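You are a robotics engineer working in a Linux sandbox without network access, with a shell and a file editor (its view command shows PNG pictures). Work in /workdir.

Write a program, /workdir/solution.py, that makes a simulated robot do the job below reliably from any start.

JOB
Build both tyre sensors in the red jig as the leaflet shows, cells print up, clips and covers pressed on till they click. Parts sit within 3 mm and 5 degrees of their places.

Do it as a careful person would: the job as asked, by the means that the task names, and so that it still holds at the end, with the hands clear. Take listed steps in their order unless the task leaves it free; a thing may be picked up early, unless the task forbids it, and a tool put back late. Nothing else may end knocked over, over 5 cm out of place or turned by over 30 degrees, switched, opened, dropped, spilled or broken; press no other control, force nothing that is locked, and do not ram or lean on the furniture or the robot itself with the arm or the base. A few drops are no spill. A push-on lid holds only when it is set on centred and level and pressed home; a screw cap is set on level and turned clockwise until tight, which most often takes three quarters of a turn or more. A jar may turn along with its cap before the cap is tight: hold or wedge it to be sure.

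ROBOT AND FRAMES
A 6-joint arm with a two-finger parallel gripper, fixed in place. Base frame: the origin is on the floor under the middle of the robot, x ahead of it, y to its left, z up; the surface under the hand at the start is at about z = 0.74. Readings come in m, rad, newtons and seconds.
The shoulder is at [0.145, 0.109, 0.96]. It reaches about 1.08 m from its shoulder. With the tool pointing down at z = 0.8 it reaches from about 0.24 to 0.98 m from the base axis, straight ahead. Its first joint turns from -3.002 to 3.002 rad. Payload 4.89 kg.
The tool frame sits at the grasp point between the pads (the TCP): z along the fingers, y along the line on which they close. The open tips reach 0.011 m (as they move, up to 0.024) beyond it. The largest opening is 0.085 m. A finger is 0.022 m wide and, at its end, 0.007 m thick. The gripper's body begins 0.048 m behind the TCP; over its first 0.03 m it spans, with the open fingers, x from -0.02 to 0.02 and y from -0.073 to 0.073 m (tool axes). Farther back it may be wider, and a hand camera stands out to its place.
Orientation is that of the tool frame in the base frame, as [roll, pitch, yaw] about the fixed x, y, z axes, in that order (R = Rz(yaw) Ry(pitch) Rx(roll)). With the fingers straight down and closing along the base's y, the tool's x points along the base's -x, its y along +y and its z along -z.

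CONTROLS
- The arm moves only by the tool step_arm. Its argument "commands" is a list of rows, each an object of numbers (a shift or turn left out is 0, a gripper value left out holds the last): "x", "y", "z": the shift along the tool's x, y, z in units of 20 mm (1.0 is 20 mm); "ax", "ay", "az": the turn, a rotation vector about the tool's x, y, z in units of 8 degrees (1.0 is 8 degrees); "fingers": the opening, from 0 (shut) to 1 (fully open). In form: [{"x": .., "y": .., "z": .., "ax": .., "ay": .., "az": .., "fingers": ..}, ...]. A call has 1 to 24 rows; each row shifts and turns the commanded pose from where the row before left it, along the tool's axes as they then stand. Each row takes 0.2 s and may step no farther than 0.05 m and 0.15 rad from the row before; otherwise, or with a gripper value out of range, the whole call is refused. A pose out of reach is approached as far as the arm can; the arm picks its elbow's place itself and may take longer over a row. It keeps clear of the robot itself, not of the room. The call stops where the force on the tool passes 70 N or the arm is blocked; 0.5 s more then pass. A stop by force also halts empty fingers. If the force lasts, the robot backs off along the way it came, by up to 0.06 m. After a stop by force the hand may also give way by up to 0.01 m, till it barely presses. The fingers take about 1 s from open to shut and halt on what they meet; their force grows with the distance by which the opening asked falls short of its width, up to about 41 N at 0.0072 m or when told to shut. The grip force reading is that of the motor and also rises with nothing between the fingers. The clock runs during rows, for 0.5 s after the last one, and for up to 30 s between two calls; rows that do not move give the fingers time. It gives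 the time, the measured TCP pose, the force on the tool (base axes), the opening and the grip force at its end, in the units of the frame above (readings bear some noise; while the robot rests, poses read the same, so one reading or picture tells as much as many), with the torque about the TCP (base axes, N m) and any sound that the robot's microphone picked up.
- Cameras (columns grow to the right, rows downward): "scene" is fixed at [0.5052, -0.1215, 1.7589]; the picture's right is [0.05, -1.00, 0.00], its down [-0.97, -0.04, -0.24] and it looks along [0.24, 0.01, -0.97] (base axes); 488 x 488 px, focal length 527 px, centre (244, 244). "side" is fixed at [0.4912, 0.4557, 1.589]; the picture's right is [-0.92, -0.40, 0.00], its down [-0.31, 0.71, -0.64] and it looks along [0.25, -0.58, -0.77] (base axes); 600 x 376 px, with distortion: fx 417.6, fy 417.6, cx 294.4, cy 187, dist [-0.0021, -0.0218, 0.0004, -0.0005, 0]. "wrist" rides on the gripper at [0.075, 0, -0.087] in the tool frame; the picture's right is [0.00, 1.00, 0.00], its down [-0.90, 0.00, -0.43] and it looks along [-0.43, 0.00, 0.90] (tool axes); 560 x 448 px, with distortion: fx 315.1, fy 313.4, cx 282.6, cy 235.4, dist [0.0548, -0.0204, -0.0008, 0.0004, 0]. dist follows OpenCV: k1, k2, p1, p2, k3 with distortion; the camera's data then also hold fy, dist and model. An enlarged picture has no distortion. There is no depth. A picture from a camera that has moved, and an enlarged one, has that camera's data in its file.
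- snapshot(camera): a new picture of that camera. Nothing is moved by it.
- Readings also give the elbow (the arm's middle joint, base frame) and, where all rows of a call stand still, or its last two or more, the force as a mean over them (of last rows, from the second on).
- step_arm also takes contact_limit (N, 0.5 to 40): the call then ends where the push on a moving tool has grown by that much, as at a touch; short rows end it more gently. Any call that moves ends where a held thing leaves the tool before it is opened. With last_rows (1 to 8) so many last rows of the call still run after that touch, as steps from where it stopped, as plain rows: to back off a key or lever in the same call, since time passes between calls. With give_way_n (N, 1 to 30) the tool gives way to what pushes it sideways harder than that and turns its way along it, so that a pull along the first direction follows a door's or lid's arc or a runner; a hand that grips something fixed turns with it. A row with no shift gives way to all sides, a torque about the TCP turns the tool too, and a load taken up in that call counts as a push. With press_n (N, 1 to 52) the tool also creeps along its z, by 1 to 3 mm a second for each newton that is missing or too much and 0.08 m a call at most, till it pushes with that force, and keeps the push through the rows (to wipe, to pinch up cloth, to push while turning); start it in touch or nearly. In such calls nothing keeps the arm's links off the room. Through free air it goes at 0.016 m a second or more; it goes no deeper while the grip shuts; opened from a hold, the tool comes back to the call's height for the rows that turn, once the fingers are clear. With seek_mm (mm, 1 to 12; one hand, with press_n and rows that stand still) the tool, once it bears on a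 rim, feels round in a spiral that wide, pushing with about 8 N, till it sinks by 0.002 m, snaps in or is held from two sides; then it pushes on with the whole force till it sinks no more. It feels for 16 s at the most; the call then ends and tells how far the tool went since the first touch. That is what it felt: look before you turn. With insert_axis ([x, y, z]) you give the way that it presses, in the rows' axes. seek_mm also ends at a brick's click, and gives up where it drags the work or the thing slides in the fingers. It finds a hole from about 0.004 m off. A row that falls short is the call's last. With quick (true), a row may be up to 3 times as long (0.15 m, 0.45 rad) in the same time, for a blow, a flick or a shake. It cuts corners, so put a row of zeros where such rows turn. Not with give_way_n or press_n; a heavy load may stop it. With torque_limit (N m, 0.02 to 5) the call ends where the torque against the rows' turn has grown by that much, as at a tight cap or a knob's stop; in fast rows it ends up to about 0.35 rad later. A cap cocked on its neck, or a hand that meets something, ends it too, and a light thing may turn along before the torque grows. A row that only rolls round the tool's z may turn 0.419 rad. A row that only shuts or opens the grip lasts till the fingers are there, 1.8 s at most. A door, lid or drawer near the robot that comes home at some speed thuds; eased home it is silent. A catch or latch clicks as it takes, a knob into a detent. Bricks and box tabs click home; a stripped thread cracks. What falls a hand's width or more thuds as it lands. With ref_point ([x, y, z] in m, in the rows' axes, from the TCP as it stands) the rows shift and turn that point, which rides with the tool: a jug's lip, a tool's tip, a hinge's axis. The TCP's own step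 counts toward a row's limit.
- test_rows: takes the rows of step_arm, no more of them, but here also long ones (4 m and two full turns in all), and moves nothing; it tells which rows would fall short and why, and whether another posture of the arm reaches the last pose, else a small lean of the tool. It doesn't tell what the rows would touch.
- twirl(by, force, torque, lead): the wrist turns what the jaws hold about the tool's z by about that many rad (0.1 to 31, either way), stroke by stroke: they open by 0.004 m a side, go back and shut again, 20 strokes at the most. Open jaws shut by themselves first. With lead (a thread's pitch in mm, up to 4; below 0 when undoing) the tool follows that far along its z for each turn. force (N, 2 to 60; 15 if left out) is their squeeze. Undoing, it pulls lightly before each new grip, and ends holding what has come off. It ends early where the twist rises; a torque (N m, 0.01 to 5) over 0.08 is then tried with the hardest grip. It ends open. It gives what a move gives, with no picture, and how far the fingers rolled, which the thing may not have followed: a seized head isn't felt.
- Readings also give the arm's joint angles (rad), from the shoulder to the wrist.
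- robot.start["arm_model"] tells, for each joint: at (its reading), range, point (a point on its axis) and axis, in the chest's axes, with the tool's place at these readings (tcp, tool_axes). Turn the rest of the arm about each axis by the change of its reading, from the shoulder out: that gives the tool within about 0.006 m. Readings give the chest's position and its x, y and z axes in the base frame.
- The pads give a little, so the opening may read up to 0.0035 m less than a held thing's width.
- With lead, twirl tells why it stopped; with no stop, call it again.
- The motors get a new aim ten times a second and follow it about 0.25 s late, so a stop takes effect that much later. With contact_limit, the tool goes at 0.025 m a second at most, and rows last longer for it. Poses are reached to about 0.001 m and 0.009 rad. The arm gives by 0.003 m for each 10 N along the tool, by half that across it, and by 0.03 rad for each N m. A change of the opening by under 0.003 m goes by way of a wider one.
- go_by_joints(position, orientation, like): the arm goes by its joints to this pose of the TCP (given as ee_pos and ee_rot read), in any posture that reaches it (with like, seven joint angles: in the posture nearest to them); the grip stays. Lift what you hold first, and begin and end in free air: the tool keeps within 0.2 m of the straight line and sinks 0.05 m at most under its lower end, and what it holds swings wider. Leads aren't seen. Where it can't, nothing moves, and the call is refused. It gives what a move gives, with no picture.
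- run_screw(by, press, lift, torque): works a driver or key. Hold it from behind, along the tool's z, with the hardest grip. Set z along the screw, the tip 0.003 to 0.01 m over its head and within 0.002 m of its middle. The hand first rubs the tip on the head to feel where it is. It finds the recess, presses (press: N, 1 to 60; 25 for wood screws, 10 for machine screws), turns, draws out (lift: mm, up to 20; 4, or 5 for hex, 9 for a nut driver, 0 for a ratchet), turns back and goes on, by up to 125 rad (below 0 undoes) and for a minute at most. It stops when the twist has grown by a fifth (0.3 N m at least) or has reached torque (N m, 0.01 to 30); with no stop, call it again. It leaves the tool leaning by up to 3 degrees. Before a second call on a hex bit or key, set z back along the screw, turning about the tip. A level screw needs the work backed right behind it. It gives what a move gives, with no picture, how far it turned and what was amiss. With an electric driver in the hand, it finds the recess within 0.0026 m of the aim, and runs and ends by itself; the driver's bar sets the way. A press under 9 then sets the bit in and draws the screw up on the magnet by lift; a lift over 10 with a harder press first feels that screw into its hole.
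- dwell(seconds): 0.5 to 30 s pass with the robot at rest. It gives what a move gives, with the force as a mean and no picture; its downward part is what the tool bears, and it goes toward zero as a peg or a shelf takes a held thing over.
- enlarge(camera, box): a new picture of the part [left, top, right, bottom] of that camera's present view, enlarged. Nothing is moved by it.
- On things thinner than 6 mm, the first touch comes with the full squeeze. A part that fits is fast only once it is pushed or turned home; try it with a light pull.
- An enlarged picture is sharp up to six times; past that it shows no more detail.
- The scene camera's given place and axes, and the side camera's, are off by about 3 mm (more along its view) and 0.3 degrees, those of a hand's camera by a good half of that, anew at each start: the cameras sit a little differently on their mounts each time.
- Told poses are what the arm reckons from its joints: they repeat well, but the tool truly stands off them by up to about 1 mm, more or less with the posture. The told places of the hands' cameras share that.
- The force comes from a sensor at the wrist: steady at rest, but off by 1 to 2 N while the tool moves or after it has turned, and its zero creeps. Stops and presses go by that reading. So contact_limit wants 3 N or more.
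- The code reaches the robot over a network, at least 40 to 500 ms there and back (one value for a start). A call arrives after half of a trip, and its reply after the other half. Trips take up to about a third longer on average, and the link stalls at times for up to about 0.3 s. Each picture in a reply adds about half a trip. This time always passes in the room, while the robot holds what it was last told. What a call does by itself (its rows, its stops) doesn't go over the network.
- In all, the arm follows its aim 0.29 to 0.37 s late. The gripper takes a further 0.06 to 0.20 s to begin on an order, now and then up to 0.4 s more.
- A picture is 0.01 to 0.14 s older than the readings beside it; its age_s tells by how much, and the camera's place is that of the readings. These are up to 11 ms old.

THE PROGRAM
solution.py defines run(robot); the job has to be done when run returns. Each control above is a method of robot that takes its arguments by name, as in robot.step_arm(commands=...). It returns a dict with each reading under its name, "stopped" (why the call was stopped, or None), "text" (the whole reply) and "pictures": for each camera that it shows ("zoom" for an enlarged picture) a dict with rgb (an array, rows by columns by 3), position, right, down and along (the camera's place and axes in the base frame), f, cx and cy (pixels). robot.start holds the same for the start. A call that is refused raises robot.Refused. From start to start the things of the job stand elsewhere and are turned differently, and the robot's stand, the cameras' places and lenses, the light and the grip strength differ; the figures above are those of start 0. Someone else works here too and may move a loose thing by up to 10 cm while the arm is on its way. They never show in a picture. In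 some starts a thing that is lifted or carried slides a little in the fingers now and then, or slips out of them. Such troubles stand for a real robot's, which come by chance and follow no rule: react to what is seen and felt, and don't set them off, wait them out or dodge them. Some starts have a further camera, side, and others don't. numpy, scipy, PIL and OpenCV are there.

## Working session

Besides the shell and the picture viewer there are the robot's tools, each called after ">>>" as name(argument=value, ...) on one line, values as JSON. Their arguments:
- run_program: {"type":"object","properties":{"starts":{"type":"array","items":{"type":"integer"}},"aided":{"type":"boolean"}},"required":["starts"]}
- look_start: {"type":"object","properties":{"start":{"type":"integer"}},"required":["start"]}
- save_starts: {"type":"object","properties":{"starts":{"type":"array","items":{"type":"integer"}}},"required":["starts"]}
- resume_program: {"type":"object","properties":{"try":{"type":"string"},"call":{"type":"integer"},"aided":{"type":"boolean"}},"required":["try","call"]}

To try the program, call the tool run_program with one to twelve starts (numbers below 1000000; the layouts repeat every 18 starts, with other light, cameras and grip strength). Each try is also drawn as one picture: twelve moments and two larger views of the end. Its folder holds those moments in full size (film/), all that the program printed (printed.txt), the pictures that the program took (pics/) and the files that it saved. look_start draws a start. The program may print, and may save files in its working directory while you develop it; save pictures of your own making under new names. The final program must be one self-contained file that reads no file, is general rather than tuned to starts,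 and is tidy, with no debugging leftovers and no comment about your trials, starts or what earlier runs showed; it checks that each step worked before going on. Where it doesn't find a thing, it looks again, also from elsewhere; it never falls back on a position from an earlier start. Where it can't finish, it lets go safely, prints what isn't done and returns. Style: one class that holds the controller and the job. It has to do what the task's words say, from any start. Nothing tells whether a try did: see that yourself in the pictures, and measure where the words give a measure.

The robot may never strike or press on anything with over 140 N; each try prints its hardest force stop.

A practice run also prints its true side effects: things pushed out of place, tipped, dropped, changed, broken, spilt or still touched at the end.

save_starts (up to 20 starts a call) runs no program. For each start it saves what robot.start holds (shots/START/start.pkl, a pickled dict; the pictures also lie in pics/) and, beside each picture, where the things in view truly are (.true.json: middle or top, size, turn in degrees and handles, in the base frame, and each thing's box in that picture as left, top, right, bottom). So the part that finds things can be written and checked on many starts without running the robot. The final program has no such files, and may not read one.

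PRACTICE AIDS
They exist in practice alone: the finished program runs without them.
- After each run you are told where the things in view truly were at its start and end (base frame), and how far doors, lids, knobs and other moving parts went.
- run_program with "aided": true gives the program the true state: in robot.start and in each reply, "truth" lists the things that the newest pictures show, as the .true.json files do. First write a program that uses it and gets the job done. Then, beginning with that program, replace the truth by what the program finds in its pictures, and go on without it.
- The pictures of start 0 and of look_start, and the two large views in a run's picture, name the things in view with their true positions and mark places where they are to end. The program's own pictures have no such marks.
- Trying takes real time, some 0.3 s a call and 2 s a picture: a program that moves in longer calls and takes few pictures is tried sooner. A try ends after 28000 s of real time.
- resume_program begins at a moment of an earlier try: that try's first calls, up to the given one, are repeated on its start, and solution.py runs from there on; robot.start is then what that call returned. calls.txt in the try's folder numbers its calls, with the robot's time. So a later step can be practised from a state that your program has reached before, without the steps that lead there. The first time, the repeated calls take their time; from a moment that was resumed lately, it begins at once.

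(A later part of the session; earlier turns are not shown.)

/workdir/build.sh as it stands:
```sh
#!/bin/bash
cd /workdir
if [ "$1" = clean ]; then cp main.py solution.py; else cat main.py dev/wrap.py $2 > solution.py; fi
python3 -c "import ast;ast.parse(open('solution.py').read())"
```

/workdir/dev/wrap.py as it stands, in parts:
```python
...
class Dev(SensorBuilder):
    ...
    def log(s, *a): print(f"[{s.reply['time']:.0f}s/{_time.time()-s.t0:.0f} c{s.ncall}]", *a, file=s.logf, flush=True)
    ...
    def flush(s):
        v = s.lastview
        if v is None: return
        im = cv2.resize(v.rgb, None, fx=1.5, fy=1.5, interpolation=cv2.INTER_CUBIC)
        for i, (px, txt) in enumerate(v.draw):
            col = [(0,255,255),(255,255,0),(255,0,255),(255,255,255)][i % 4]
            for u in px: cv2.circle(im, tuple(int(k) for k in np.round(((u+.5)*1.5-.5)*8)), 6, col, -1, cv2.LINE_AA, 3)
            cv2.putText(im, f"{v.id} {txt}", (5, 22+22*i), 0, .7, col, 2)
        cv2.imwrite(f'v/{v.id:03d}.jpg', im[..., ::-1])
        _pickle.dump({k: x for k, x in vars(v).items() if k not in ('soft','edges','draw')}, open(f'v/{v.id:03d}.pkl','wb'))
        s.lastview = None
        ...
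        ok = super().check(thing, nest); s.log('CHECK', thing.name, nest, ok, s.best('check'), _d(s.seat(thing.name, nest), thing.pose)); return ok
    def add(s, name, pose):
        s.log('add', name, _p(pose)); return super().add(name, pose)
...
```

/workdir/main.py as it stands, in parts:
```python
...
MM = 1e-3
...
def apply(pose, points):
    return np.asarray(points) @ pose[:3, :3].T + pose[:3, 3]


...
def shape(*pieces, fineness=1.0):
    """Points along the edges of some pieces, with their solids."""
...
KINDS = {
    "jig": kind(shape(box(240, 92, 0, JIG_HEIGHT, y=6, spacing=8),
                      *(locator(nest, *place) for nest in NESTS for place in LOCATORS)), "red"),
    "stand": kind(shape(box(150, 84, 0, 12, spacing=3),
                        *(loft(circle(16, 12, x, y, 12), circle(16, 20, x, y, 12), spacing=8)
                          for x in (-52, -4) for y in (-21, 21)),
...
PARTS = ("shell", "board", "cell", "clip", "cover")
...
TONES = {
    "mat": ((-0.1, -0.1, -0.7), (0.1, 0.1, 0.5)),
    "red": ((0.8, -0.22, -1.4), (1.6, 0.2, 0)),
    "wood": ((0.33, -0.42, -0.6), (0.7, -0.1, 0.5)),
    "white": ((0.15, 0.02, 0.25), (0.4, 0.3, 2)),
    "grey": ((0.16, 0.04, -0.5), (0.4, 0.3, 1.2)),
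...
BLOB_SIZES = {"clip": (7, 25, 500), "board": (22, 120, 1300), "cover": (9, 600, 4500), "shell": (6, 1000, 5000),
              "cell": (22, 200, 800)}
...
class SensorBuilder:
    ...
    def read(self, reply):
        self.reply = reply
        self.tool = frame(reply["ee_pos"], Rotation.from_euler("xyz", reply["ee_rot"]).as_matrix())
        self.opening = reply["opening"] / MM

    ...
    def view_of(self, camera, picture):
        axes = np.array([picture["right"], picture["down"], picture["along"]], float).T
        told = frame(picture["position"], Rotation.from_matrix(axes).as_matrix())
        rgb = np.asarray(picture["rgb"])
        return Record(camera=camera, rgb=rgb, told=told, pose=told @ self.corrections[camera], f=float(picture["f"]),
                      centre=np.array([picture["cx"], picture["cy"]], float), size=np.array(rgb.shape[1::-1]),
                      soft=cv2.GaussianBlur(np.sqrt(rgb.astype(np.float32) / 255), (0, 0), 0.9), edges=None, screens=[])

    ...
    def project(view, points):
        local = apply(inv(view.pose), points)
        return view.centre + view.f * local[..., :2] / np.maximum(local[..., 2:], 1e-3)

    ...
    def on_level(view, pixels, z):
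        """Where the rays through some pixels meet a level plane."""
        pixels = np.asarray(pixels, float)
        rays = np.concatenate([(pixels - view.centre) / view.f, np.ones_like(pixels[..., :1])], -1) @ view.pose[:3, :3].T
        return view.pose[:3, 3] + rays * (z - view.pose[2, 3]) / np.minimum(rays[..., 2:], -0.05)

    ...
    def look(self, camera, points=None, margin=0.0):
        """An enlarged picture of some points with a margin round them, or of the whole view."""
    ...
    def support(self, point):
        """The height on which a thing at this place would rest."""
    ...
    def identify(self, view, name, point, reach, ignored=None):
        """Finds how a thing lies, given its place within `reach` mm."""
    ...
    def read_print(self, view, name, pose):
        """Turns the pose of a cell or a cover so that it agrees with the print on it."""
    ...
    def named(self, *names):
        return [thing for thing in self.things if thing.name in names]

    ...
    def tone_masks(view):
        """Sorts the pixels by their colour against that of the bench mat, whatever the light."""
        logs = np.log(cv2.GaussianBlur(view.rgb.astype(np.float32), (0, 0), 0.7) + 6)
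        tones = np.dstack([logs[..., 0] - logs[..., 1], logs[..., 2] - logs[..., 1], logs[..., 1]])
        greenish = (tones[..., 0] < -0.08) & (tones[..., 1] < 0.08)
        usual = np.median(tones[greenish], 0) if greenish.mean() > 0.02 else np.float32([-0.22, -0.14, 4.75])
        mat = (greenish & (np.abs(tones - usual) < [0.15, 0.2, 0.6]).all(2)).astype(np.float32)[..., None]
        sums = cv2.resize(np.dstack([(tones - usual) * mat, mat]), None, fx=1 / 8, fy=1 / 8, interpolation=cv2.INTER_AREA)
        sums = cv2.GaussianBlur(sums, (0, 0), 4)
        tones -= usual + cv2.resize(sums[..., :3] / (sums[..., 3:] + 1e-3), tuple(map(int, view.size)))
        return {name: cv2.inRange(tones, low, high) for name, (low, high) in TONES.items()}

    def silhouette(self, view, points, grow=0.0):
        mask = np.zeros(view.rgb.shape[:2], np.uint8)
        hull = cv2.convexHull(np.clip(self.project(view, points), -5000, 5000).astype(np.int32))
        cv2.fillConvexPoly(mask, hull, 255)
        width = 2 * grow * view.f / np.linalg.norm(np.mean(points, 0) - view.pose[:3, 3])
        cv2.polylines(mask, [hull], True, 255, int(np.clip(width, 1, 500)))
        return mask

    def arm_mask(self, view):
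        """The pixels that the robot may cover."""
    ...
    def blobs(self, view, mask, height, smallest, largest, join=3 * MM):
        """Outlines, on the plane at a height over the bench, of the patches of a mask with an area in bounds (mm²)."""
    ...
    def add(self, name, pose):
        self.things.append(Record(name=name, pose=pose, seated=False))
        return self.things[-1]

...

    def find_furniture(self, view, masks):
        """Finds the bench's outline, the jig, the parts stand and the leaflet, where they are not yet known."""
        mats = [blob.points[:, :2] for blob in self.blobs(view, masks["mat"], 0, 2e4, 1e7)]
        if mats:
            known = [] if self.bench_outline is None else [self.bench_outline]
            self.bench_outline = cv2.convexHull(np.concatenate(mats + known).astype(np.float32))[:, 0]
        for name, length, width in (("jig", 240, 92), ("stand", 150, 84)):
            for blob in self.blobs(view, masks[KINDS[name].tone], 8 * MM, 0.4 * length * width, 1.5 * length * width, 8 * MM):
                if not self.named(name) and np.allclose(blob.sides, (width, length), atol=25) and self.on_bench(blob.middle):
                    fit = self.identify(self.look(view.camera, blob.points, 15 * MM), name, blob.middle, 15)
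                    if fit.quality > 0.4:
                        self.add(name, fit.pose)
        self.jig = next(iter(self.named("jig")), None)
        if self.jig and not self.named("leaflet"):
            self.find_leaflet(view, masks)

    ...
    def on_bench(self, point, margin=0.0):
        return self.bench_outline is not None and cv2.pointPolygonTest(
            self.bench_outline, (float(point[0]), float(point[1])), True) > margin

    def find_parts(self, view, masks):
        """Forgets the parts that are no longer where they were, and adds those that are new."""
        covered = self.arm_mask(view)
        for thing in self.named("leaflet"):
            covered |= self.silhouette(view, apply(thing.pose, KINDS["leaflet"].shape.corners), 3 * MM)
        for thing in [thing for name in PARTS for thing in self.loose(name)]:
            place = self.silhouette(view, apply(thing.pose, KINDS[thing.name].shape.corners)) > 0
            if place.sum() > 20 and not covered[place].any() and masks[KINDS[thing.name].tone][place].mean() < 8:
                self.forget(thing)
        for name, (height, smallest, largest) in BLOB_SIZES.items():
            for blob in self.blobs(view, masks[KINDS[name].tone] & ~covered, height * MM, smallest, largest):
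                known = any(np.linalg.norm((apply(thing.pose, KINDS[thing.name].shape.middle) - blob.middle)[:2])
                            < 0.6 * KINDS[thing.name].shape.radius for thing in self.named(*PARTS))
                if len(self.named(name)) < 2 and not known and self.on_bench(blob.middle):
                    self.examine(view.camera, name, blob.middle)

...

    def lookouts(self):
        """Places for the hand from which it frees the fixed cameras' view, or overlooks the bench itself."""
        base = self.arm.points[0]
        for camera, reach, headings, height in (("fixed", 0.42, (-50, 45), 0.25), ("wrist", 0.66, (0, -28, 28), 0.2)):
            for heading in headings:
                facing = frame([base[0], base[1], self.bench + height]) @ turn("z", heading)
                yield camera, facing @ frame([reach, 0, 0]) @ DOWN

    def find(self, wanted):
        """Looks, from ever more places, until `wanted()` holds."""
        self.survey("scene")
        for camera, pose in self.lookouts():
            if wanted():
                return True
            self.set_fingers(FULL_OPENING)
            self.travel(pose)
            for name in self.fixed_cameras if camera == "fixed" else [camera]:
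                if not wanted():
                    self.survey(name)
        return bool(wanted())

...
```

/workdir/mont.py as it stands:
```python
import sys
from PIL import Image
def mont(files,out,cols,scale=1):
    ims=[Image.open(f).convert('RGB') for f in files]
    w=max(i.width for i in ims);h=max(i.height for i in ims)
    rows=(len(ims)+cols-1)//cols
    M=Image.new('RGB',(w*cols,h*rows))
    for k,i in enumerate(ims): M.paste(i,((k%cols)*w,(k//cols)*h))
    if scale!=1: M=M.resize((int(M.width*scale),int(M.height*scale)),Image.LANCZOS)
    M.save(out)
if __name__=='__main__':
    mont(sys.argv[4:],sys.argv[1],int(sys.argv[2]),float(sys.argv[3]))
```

```bash
cd /workdir && python3 mont.py /tmp/m.jpg 4 0.55 runs/008_start0/v/0{01,02,03,04,06,09,11,12,13,14,15}.jpg
```

```text
(no output)
```

View /tmp/m.jpg

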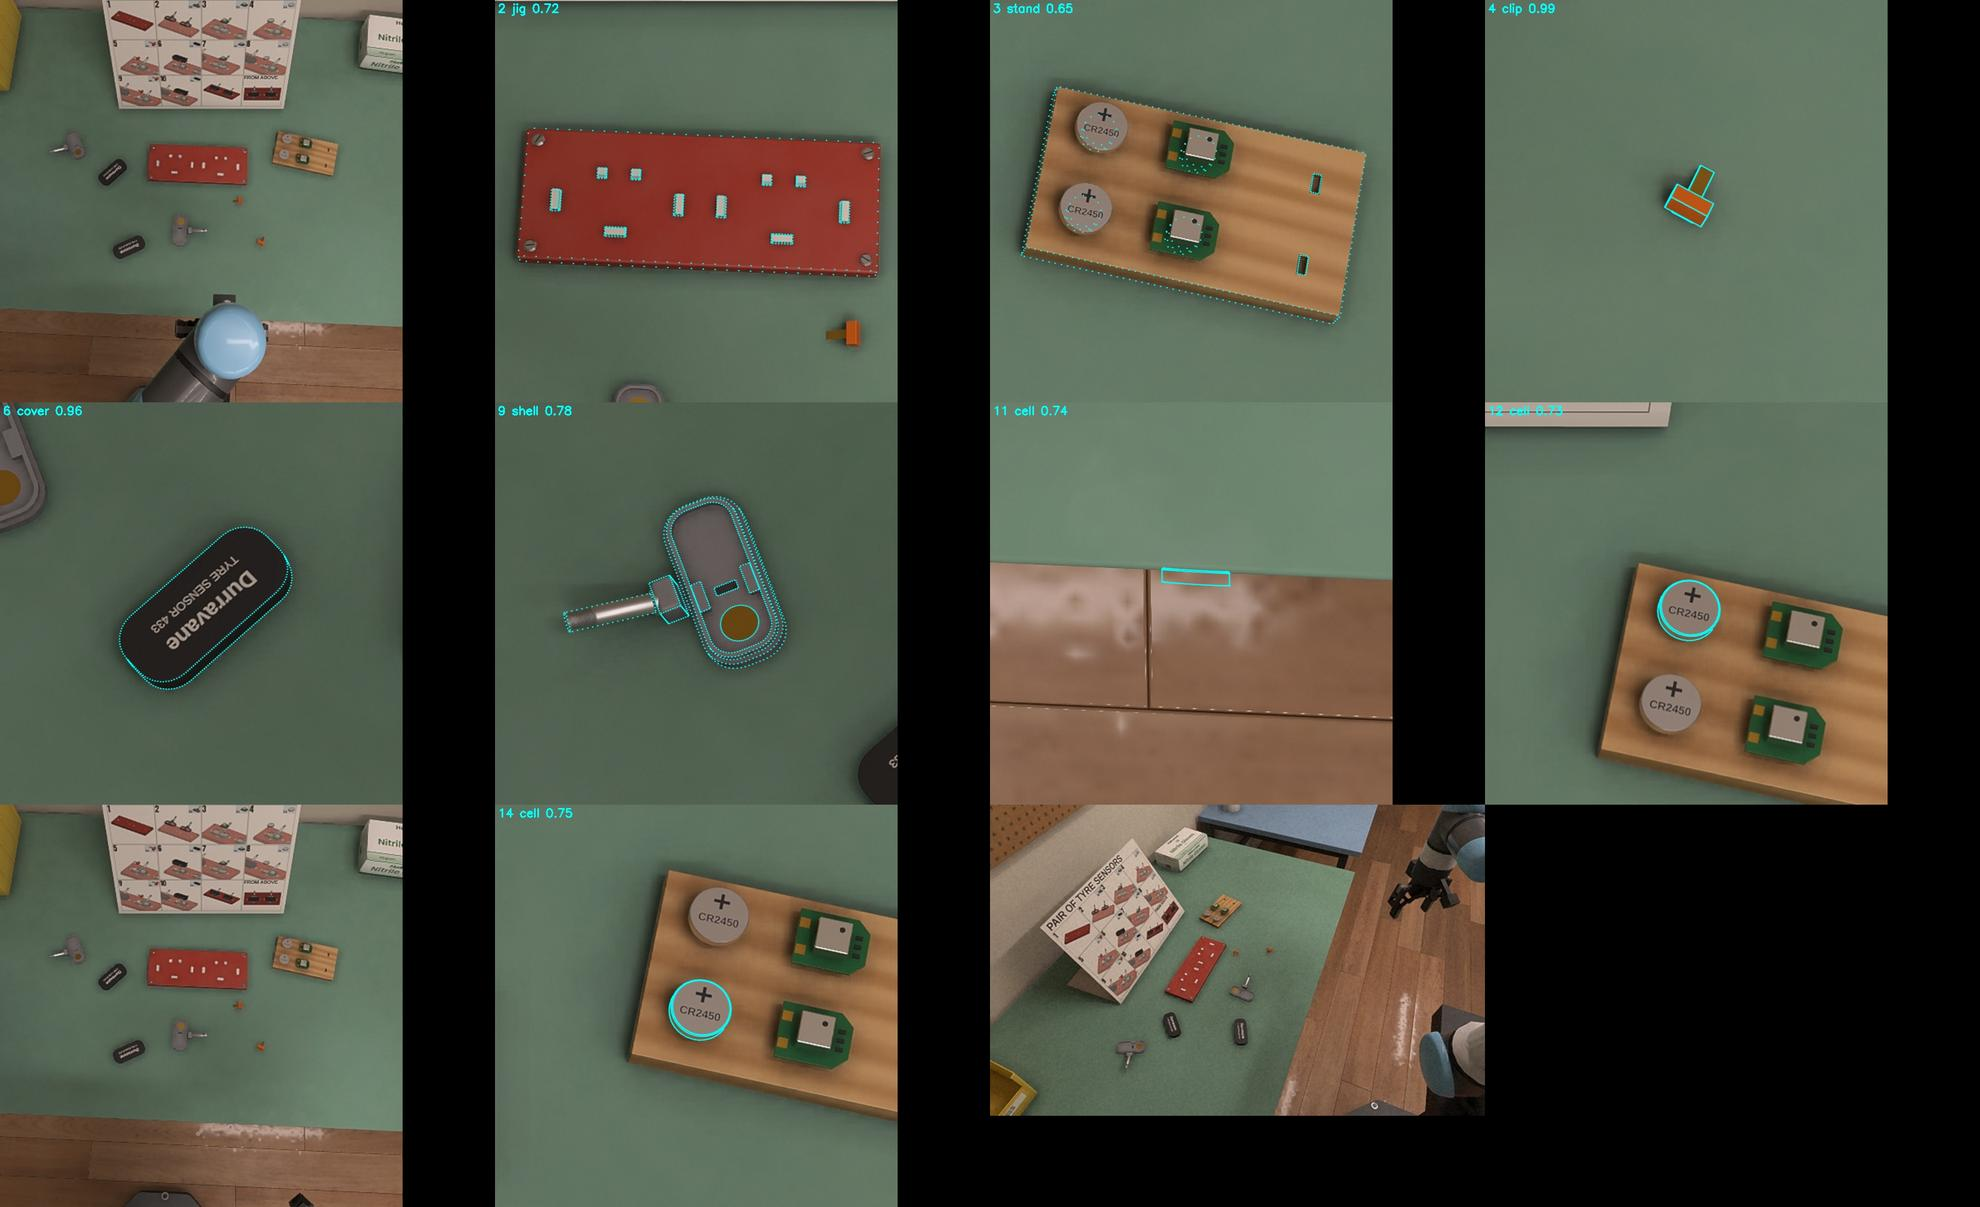

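```bash
cd /workdir && python3 - <<'E'
s=open('main.py').read()
a=s.index("    def find_parts(self"); b=s.index("    def lookouts(self")
s=s[:a]+'''    def coverage(self, view, name, pose, grow=0.0):
        """The share of a thing's outline that shows its colour."""
        place = self.silhouette(view, apply(pose, KINDS[name].shape.corners), grow) > 0
        return (self.tone_masks(view)[KINDS[name].tone][place] > 0).sum() / max(1, place.sum())

    def find_parts(self, view):
        """Adds the parts in a picture that are not yet known."""
        covered = self.arm_mask(view)
        for thing in self.named("leaflet"):
            covered |= self.silhouette(view, apply(thing.pose, KINDS["leaflet"].shape.corners), 3 * MM)
        for name, (height, smallest, largest) in BLOB_SIZES.items():
            for blob in self.blobs(view, self.tone_masks(view)[KINDS[name].tone] & ~covered, height * MM, smallest, largest):
                known = any(np.linalg.norm((apply(thing.pose, KINDS[thing.name].shape.middle) - blob.middle)[:2])
                            < 0.6 * KINDS[thing.name].shape.radius for thing in self.named(*PARTS))
                if len(self.named(name)) < 2 and not known and self.on_bench(blob.middle, 10 * MM):
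                    self.examine(view.camera, name, blob.middle)

    def examine(self, camera, name, point):
        """Takes a close picture of a place and adds the part of that name, if one lies there."""
        radius = KINDS[name].shape.radius
        reach = 6 + 0.35 * radius / MM
        view = self.look(camera, point[None], radius + reach * MM)
        point = self.on_level(view, self.project(view, point), self.support(point) + 5 * MM)
        fit = self.identify(view, name, point, reach)
        if fit.quality > self.GOOD_FIT - 0.1 and self.coverage(view, name, fit.pose) > 0.15:
            self.add(name, self.read_print(view, name, fit.pose))

    def survey(self, camera, wanted):
        """Searches a camera's view, whole and then piece by piece, until `wanted()` holds."""
        view = self.look(camera)
        self.find_furniture(view)
        if not self.jig:
            return
        self.find_parts(view)
        areas = [apply(stand.pose, KINDS["stand"].shape.corners) for stand in self.named("stand")]
        for corner in product((0.3, 0.05, 0.55), repeat=2):
            areas.append(self.on_level(view, (np.array(corner) + [[0, 0], [0.4, 0.4]]) * view.size, self.bench))
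        for points in areas:
            if not wanted() and self.on_bench(points.mean(0), -0.05):
                self.find_parts(self.look(camera, points, 10 * MM))

'''+s[b:]
s=s.replace('self.survey("scene")','self.survey("scene", wanted)').replace("self.survey(name)","self.survey(name, wanted)")
s=s.replace('''    def find_furniture(self, view, masks):
        """Finds the bench's outline, the jig, the parts stand and the leaflet, where they are not yet known."""
''','''    def find_furniture(self, view):
        """Finds the bench's outline, the jig, the parts stand and the leaflet, where they are not yet known."""
        masks = self.tone_masks(view)
''')
s=s.replace('''        logs = np.log(cv2.GaussianBlur(view.rgb''','''        if view.masks:
            return view.masks
        logs = np.log(cv2.GaussianBlur(view.rgb''')
s=s.replace('''        return {name: cv2.inRange(tones, low, high) for name, (low, high) in TONES.items()}''','''        view.masks = {name: cv2.inRange(tones, low, high) for name, (low, high) in TONES.items()}
        return view.masks''')
s=s.replace("edges=None, screens=[])","edges=None, masks=None, screens=[])")
open('main.py','w').write(s)
w=open('dev/wrap.py').read()
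w=w.replace("('soft','edges','draw')","('soft','edges','draw','masks')")
w=w.replace("    def add(s, name","    def coverage(s, view, name, *a, **k):\n        r = super().coverage(view, name, *a, **k); s.log('coverage', name, round(r,2)); return r\n    def add(s, name")
open('dev/wrap.py','w').write(w)
E
./build.sh dev
```

```text
(no output)
```

>>> run_program(starts=[0])

```text
start 0: the program ran to its end; ended at 165 s after 95 calls; force stops 0; side effects: none; picture: runs/009_start0/film.png
truly, at the start (base frame, m): sensor shell middle [0.688, -0.09, 0.752], turned 179.0 degrees; radio board middle [0.875, -0.357, 0.764], turned -101.0 degrees; button cell middle [0.883, -0.31, 0.762], turned -101.0 degrees; sensor shell middle [0.883, 0.229, 0.752], turned 26.0 degrees; radio board middle [0.916, -0.365, 0.764], turned -101.0 degrees; button cell middle [0.925, -0.317, 0.762], turned -101.0 degrees; contact clip middle [0.767, -0.2, 0.742], turned -89.0 degrees; snap cover middle [0.826, 0.108, 0.746], turned 137.0 degrees; contact clip middle [0.671, -0.26, 0.742], turned 154.0 degrees; snap cover middle [0.643, 0.052, 0.746], turned 118.0 degrees
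truly, at the end (base frame, m): sensor shell middle [0.874, -0.044, 0.764], turned -90.0 degrees; radio board middle [0.851, -0.06, 0.763], turned -89.0 degrees; button cell middle [0.718, -0.359, 0.742], turned -130.0 degrees; sensor shell middle [0.874, -0.156, 0.764], turned -90.0 degrees; radio board middle [0.916, -0.365, 0.764], turned -101.0 degrees; button cell middle [0.925, -0.317, 0.762], turned -101.0 degrees; contact clip middle [0.767, -0.2, 0.742], turned -89.0 degrees; snap cover middle [0.826, 0.108, 0.746], turned 137.0 degrees; contact clip middle [0.671, -0.26, 0.742], turned 154.0 degrees; snap cover middle [0.643, 0.052, 0.746], turned 118.0 degrees; small parts stand middle [0.894, -0.365, 0.75], turned -101.0 degrees
cell 1: no way to grip the cell
```

```bash
cd /workdir && cut -c1-250 runs/009_start0/log.txt | tail -n +22
```

```text
[0s/35 c10] identify shell scene v10 q[0.87, 0.5, 0.4] [687.6 -62.7 739.8][ -0.3  -0.4 179.1]
[0s/35 c10] coverage shell 0.6
[0s/35 c10] add shell [687.6 -62.7 739.8][ -0.3  -0.4 179.1]
[0s/38 c11] identify cell scene v11 q[0.73, 0.51, 0.49, 0.49] [ 922.8 -312.7  759.9][ 0.1  0.2 -0.2]
[0s/38 c11] coverage cell 0.81
[0s/38 c11] add cell [ 922.8 -312.7  759.9][ 0.1  0.2 -0.2]
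[0s/40 c12] identify cell scene v12 q[0.74, 0.46, 0.43, 0.42] [ 881.8 -305.1  759.9][0.1 0.1 0.1]
[0s/40 c12] coverage cell 0.81
[0s/40 c12] add cell [ 881.8 -305.1  759.9][0.1 0.1 0.1]
[0s/44 c14] identify board scene v14 q[0.82, 0.7, 0.64, 0.58] [ 914.1 -359.7  759.8][  -0.2    0.1 -100.7]
[0s/44 c14] coverage board 0.49
[0s/44 c14] add board [ 914.1 -359.7  759.8][  -0.2    0.1 -100.7]
[0s/47 c15] identify board scene v15 q[0.76, 0.65, 0.55, 0.54] [ 873.  -352.1  759.8][  -0.2    0.2 -100.7]
[0s/47 c15] coverage board 0.49
[0s/47 c15] add board [ 873.  -352.1  759.8][  -0.2    0.2 -100.7]
[28s/50 c16]    mv 15  [848.2 -40.5 821.4] err [ 0.2   0.2  -0.23] 0.04 F [-0.1, -0.2, 0.4] op 85.1 
[32s/54 c18]    mv 15  [848.  -40.5 821.4] err [-0.    0.2  -0.23] 0.2 F [-1.7, 1.4, 1.0] op 85.1 
[38s/59 c20]    mv 24  [847.9 -41.2 821. ] err [-0.1  -0.5  -0.63] 13.94 F [1.1, -1.5, 0.4] op 85.1 
[39s/60 c21]    mv 4  [847.9 -41.2 821.1] err [-0.1  -0.5  -0.53] 0.12 F [1.5, -1.3, 0.0] op 85.1 
[39s/62 c22] calib view 0.71 [851.1 -43.  751. ][ -1.1   0.1 -90.2]
[39s/62 c22] calib view 0.94 [850.9 -44.6 750.3][ -0.8  -0.2 -90.3]
[39s/62 c22] calib view 0.87 [850.  -42.6 750.5][ -0.9   0.3 -90.1]
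[39s/62 c22] calib [849.9 -99.5 738.1][ -1.    0.2 -90.2] [-0.63 -0.4  -0.13][0.18 0.04 0.03]
[42s/64 c23]    mv 2  [847.9 -41.2 821.2] err [-0.1  -0.5  -0.43] 0.17 F [1.3, -1.4, -0.2] op 0.0 mean force: [1.47, -1.43, -0.01]
[43s/65 c24]    mv 3  [850.3 -44.1 783.4] err [-0.06 -0.52 -0.27] 0.17 F [1.6, -1.3, 0.1] op 0.0 
[44s/67 c25]    mv 5 {'contact_limit': 4.0} [850.4 -44.1 776.1] err [ 0.04 -0.52  9.43] 0.17 F [-0.6, 0.2, 0.6] op 0.0 stopped in row 5: the force on the tool changed by as much as was asked; the commanded pose now lies on the ro
[44s/67 c25]    touch True above target [ 0.04 -0.52  9.43]
[46s/68 c26]    mv 4  [849.9 -43.9 816.6] err [-0.5  0.2  0.2] 0.0 F [0.3, 0.6, -0.7] op 0.0 
[46s/68 c26] settle [849.9 -99.5 739.6][ -1.    0.2 -90.2] from [847.9 -96.7 739.7][ -0.8  -0.1 -89.9] cam [-0.63  0.22 -1.43][0.18 0.04 0.03]
[46s/68 c26] === PLACE shell 0
[46s/70 c26] plan shell seating w 15 tip [ 0.  29.5  4.8][180.   0. -90.] spare 9 cost -6.2 t 1.7
[49s/72 c27]    mv 2  [849.9 -43.9 816.6] err [-0.5  0.2  0.2] 0.0 F [-0.3, 0.1, -0.6] op 45.1 mean force: [0.04, 0.33, -0.75]
[55s/77 c28]    mv 24  [696.3 -92.5 815. ] err [6.89 1.91 1.07] 7.39 F [-2.6, 2.5, 0.9] op 45.1 
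[56s/78 c29]    mv 3  [689.9 -94.4 814.5] err [0.49 0.01 0.57] 0.36 F [-3.4, 3.5, 0.4] op 45.1 
[56s/79 c30] lying shell v19 q[0.86] [689.2 -64.8 740.4][ -0.3   0.  178.6] moved [0.6  0.03 0.74][-0.02  0.45 -0.19]
[56s/80 c30] plan shell seating w 15 tip [ 0.  29.5  4.8][180.   0. -90.] spare 9 cost -6.2 t 1.0
[59s/82 c31]    mv 2  [689.9 -94.3 814.5] err [0.49 0.11 0.57] 0.36 F [-3.3, 2.7, 0.8] op 24.0 mean force: [-3.41, 3.09, 0.87]
[61s/84 c32]    mv 5  [688.8 -94.5 785.9] err [ 0.31 -0.07  0.2 ] 0.26 F [-3.6, 2.5, 1.1] op 24.0 
[62s/85 c33]    mv 4 {'contact_limit': 5.0} [688.8 -94.5 770.3] err [ 0.31 -0.07  0.6 ] 0.26 F [0.0, 0.1, -0.7] op 24.0 
[62s/85 c33]    touch False above target [ 0.31 -0.07  0.6 ]
[64s/87 c34]    mv 2  [688.8 -94.5 770.4] err [ 0.31 -0.07  0.7 ] 0.26 F [0.1, 0.6, -0.5] op 15.4 mean force: [-0.05, 0.51, -0.73]
[66s/89 c35]    mv 5  [689.  -94.3 822.6] err [0.51 0.13 0.93] 0.26 F [0.6, 0.4, -1.1] op 15.4 
[70s/94 c36]    mv 15  [880.2 -43.  821.8] err [0.49 0.74 0.07] 0.16 F [0.8, -0.8, -2.0] op 14.7 
[70s/96 c37] held shell v20 q[0.85, 0.85, 0.84] moved [ 0.09  0.71 -0.08][0.12 0.23 0.18]
[70s/96 c37] jig v20 q[0.45] moved [0.02 0.03 0.35][-0.01 -0.   -0.03]
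[72s/98 c38]    mv 5  [879.7 -43.3 793.7] err [0.6  0.35 0.6 ] 0.46 F [2.3, -0.8, -1.7] op 14.7 
[72s/100 c39] held shell v21 q[0.85, 0.85, 0.85] moved [-0.01  0.   -0.01][-0.17 -0.06 -0.05]
[72s/100 c39] jig v21 q[0.52] moved [-0.04  0.16  0.49][-0.    0.01 -0.01]
[73s/101 c40]    mv 3  [879.4 -43.1 789.5] err [0.23 0.53 0.81] 0.48 F [1.4, -1.0, -1.2] op 14.7 
[75s/103 c41]    mv 2 {'contact_limit': 5.0} [879.8 -43.3 782.4] err [0.63 0.33 1.71] 0.43 F [0.3, 0.1, 0.7] op 14.7 stopped in row 2: the force on the tool changed by as much as was asked; the commanded pose now lies on the ro
[75s/103 c41]    touch True above target [0.63 0.33 1.71]
[76s/105 c42]    mv 2  [879.8 -43.2 782.4] err [0.  0.1 0. ] 0.06 F [0.0, 0.0, 0.6] op 19.5 mean force: [0.25, 0.02, 0.85]
[77s/106 c43]    mv 3  [879.9 -43.2 816.1] err [ 0.1  0.1 -0.1] 0.06 F [-0.2, -0.5, -1.1] op 19.8 
[79s/107 c44]    mv 2  [879.9 -43.2 816.2] err [0.1 0.1 0. ] 0.06 F [0.0, -0.3, -1.1] op 60.2 mean force: [-0.07, -0.24, -0.89]
[79s/109 c45] jig v22 q[0.72] moved [ 0.04 -0.19 -0.03][-0.    0.   -0.01]
[79s/109 c45] CHECK shell 0 True v22 q[0.89] [-0.45  0.34  0.23][0.05 0.1  0.2 ]
[79s/109 c45] === PLACE shell 1
[79s/109 c45] plan shell seating w 15 tip [ 0.  29.5  4.8][180.   0. -90.] spare 9 cost -6.1 t 0.7
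[82s/111 c46]    mv 2  [879.9 -43.2 816.2] err [0.1 0.1 0. ] 0.06 F [0.7, -0.4, -0.9] op 44.8 mean force: [0.39, -0.23, -0.9]
[86s/115 c47]    mv 19  [881.9 233.4 814.5] err [ 0.1  -0.32  0.57] 0.26 F [2.2, -1.7, -0.9] op 44.8 
[86s/116 c48] lying shell v23 q[0.85] [894.1 208.5 740.5][-0.3  0.1 25.4] moved [0.43 1.35 0.85][-0.38 -0.32 -0.19]
[86s/117 c48] plan shell seating w 15 tip [ 0.  29.5  4.8][180.   0. -90.] spare 9 cost -6.1 t 1.0
[89s/119 c49]    mv 2  [882.  233.3 814.6] err [ 0.2  -0.42  0.67] 0.31 F [2.4, -1.8, -1.3] op 24.0 mean force: [2.36, -1.79, -1.19]
[91s/121 c50]    mv 5  [882.3 235.8 786.5] err [0.84 0.53 0.71] 0.38 F [3.1, -1.5, -0.7] op 24.0 
[92s/122 c51]    mv 4 {'contact_limit': 5.0} [882.1 235.5 769.8] err [0.64 0.23 0.01] 0.38 F [-0.5, 0.1, 0.6] op 24.0 
[92s/122 c51]    touch False above target [0.64 0.23 0.01]
[94s/124 c52]    mv 2  [882.1 235.5 769.9] err [0.64 0.23 0.11] 0.39 F [-0.9, 0.3, 0.7] op 15.4 mean force: [-0.64, 0.27, 0.52]
[96s/126 c53]    mv 5  [882.3 235.2 821.5] err [ 0.84 -0.07  0.48] 0.38 F [-1.3, 0.5, -0.8] op 15.4 
[100s/132 c54]    mv 19  [ 879.  -156.4  820.4] err [-0.07 -0.64 -0.75] 0.32 F [-2.6, 2.0, -0.5] op 15.4 
[100s/134 c55] held shell v24 q[0.83, 0.83, 0.83] moved [-0.26 -0.44 -0.3 ][ 0.05  0.02 -0.72]
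[100s/134 c55] jig v24 q[0.45] moved [0.09 0.57 0.23][-0.   -0.    0.07]
[102s/136 c56]    mv 5  [ 880.2 -156.3  793.5] err [ 0.1  -0.61  0.04] 0.36 F [-2.5, 1.5, 0.0] op 15.4 
[102s/138 c57] held shell v25 q[0.85, 0.85, 0.85] moved [ 0.    0.   -0.04][-0.03 -0.09  0.01]
[102s/139 c57] jig v25 q[0.49] moved [0.08 0.14 0.49][ 0.  -0.  -0.1]
[104s/140 c58]    mv 3  [ 880.1 -156.3  788.3] err [-0.12 -0.44 -0.71] 0.22 F [-3.3, 1.4, 0.7] op 15.4 
[105s/142 c59]    mv 2 {'contact_limit': 5.0} [ 880.3 -156.3  782.1] err [ 0.08 -0.44  1.09] 0.22 F [0.2, 0.8, 2.5] op 15.4 
[105s/142 c59]    touch False above target [ 0.08 -0.44  1.09]
[107s/143 c60]    mv 2  [ 880.2 -156.1  780.3] err [-0.02 -0.24 -0.71] 0.22 F [0.5, 0.1, 0.3] op 19.5 mean force: [0.33, 0.25, 0.84]
[108s/144 c61]    mv 4  [ 880.1 -156.2  815.7] err [-0.12 -0.34 -0.48] 0.22 F [0.2, -0.1, -0.4] op 19.5 
[110s/146 c62]    mv 2  [ 880.2 -156.2  815.7] err [-0.02 -0.34 -0.48] 0.29 F [0.4, 0.2, -1.2] op 60.2 mean force: [0.31, 0.01, -0.93]
[110s/148 c63] jig v26 q[0.74] moved [-0.35 -0.02 -0.69][-0.    0.    0.02]
[110s/148 c63] CHECK shell 1 True v26 q[0.92] [-0.    0.06  0.04][ 0.1   0.18 -0.14]
[110s/148 c63] === PLACE board 0
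[110s/149 c63] plan board seating w 14 tip [-1.  0.  3.][180.   0. 180.] spare 9 cost -6.2 t 1.3
[113s/151 c64]    mv 2  [ 880.2 -156.2  815.7] err [-0.02 -0.34 -0.48] 0.29 F [0.5, 0.1, -1.1] op 44.8 mean force: [0.66, 0.12, -1.19]
[117s/154 c65]    mv 17  [ 874.6 -354.3  813. ] err [ 0.52 -0.12 -0.8 ] 0.38 F [-1.4, 1.2, 0.7] op 44.8 
[117s/156 c66] lying board v27 q[0.97] [ 874.9 -356.4  759.8][  -0.2    0.6 -100.8] moved [1.13 1.28 0.09][-0.03  0.41  0.14]
[117s/156 c66] plan board seating w 14 tip [-1.  0.  3.][180.   0. 180.] spare 9 cost -6.1 t 0.5
[120s/158 c67]    mv 2  [ 874.6 -354.2  813.2] err [ 0.52 -0.02 -0.6 ] 0.43 F [-1.3, 1.9, 0.2] op 22.7 mean force: [-1.34, 1.72, 0.3]
[121s/159 c68]    mv 4  [ 875.2 -356.3  802.7] err [ 0.1  -0.58 -0.72] 0.19 F [-1.2, 1.4, 0.2] op 22.7 
[123s/160 c69]    mv 4 {'contact_limit': 5.0} [ 875.6 -356.3  787.5] err [ 0.5  -0.58  0.08] 0.19 F [0.2, 0.3, 0.1] op 22.7 
[123s/160 c69]    touch False above target [ 0.5  -0.58  0.08]
[124s/161 c70]    mv 2  [ 875.4 -356.1  786.4] err [ 0.3  -0.38 -1.02] 0.19 F [0.1, 0.2, 0.3] op 14.1 mean force: [0.12, 0.09, 0.43]
[126s/164 c71]    mv 3  [ 875.5 -356.1  817.6] err [ 0.4  -0.38 -0.82] 0.19 F [0.5, 0.0, -0.6] op 14.1 
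[129s/167 c72]    mv 11  [851.7 -60.  818.5] err [0.58 0.12 0.26] 0.16 F [0.7, 0.8, -0.8] op 14.1 
[129s/169 c73] held board v28 q[0.86, 0.81, 0.81] moved [ 1.16 -0.07 -0.85][ 0.06 -0.58 -0.51]
[129s/169 c73] jig v28 q[0.82] moved [-0.08 -0.32 -0.15][0.   0.01 0.06]
[131s/171 c74]    mv 5  [851.7 -59.2 795. ] err [ 0.8  -0.04  0.04] 0.17 F [-0.3, 0.1, 0.1] op 14.1 
[131s/172 c75] held board v29 q[0.89, 0.88, 0.88] moved [-0.25 -0.08  0.41][-0.14  0.57 -0.25]
[131s/172 c75] jig v29 q[0.81] moved [ 0.11 -0.09  0.05][0.01 0.   0.05]
[133s/174 c76]    mv 3  [851.6 -59.4 789.9] err [ 0.78 -0.15  0.32] 0.24 F [-0.3, -0.4, 0.6] op 14.1 
[134s/177 c77]    mv 2 {'contact_limit': 5.0} [851.8 -59.4 786.2] err [ 0.98 -0.15  3.62] 0.19 F [0.6, 0.9, 0.4] op 14.1 stopped in row 2: the force on the tool changed by as much as was asked; the commanded pose now lies on the ro
[134s/177 c77]    touch True above target [ 0.98 -0.15  3.62]
[135s/178 c78]    mv 2  [851.5 -59.4 786.1] err [-0.3  0.  -0.1] 0.0 F [0.1, 0.9, 0.0] op 18.9 mean force: [0.17, 0.86, -0.01]
[137s/179 c79]    mv 3  [851.8 -59.2 816. ] err [ 0.   0.2 -0.2] 0.0 F [0.4, 0.8, -1.2] op 18.9 
[138s/180 c80]    mv 2  [851.8 -59.2 815.9] err [ 0.   0.2 -0.3] 0.11 F [0.3, 0.3, -1.6] op 60.5 mean force: [0.46, 0.53, -1.42]
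[138s/181 c81] jig v30 q[0.8] moved [ 0.02  0.04 -0.33][ 0.01  0.01 -0.2 ]
[138s/181 c81] CHECK board 0 True v30 q[0.61] [-0.54  0.29  0.28][ 1.99  0.68 -2.11]
[138s/181 c81] === PLACE cell 0
[138s/184 c81] plan cell REGRASP [ 720.  -360.1  739.6][  0.   0. 120.] w 24.5 tip [0.  0.  1.1][180.   0.  -0.] spare 9 cost -2.8 t 2.4
[143s/186 c82]    mv 2  [851.8 -59.2 815.9] err [ 0.   0.2 -0.3] 0.11 F [0.2, 0.7, -1.3] op 45.1 mean force: [0.21, 0.61, -1.28]
[146s/189 c83]    mv 11  [ 882.1 -308.4  813.6] err [-0.76 -0.25 -0.14] 0.38 F [0.9, 0.5, -1.2] op 45.1 
[146s/191 c84] lying cell v31 q[0.89] [ 883.9 -309.2  760.2][ 0.2 -0.8 -0.1] moved [ 1.08 -1.07  0.49][ 0.03 -0.84  0.  ]
[146s/193 c84] plan cell REGRASP [ 720.  -360.1  739.6][  0.   0. 120.] w 24.5 tip [0.  0.  1.1][180.   0.  -0.] spare 9 cost -2.8 t 2.6
[150s/196 c85]    mv 2  [ 882.1 -308.3  813.6] err [-0.76 -0.15 -0.14] 0.38 F [1.5, -0.5, -0.4] op 33.3 mean force: [1.52, -0.48, -0.4]
[151s/197 c86]    mv 4  [ 882.3 -309.2  801.2] err [-1.27  0.04 -0.38] 0.34 F [2.0, 0.2, -0.3] op 33.3 
[153s/199 c87]    mv 4 {'contact_limit': 5.0} [ 882.6 -309.3  784.9] err [-0.97 -0.06 -0.68] 0.34 F [-0.2, -0.5, 0.1] op 33.3 
[153s/199 c87]    touch False above target [-0.97 -0.06 -0.68]
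[155s/201 c88]    mv 2  [ 882.5 -309.3  785. ] err [-1.07 -0.06 -0.58] 0.34 F [0.0, -0.2, 0.6] op 24.3 mean force: [-0.17, -0.28, 0.34]
[156s/202 c89]    mv 3  [ 882.5 -309.5  816.3] err [-1.07 -0.26 -0.2 ] 0.34 F [-0.8, -0.5, -1.0] op 24.3 
[158s/204 c90]    mv 7  [ 718.7 -359.2  816. ] err [-0.78  0.18 -0.38] 0.19 F [-1.2, 0.0, 0.0] op 24.3 
[158s/205 c91] held cell v32 q[0.87, 0.8] moved [-1.27  0.09 -1.48][ 0.71  0.85 -0.  ]
[160s/207 c92]    mv 6  [ 717.6 -358.2  773.5] err [-1.24  0.53 -0.39] 0.3 F [-0.5, -0.3, 0.1] op 24.3 
[162s/210 c93]    mv 3 {'contact_limit': 4.0} [ 717.5 -358.2  765.2] err [-1.34  0.53  2.31] 0.3 F [0.6, 0.4, 1.1] op 24.3 stopped in row 3: the force on the tool changed by as much as was asked; the commanded pose now lies on the ro
[162s/210 c93]    touch True above target [-1.34  0.53  2.31]
[163s/211 c94]    mv 2  [ 717.5 -358.2  765.2] err [0. 0. 0.] 0.0 F [0.3, 0.5, 0.7] op 30.1 mean force: [0.37, 0.35, 0.68]
[165s/212 c95]    mv 5  [ 718.2 -358.5  816.1] err [ 0.7  -0.3   0.12] 0.0 F [-0.7, 0.2, -0.3] op 30.1 
[165s/212 c95] === PLACE cell 0
[165s/216 c95] TROUBLE no way to grip the cell
```

```bash
cd /workdir && python3 mont.py /tmp/m.jpg 3 0.75 runs/009_start0/v/0{18,19,21,22,27,29,30,31,32}.jpg
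```

```text
(no output)
```

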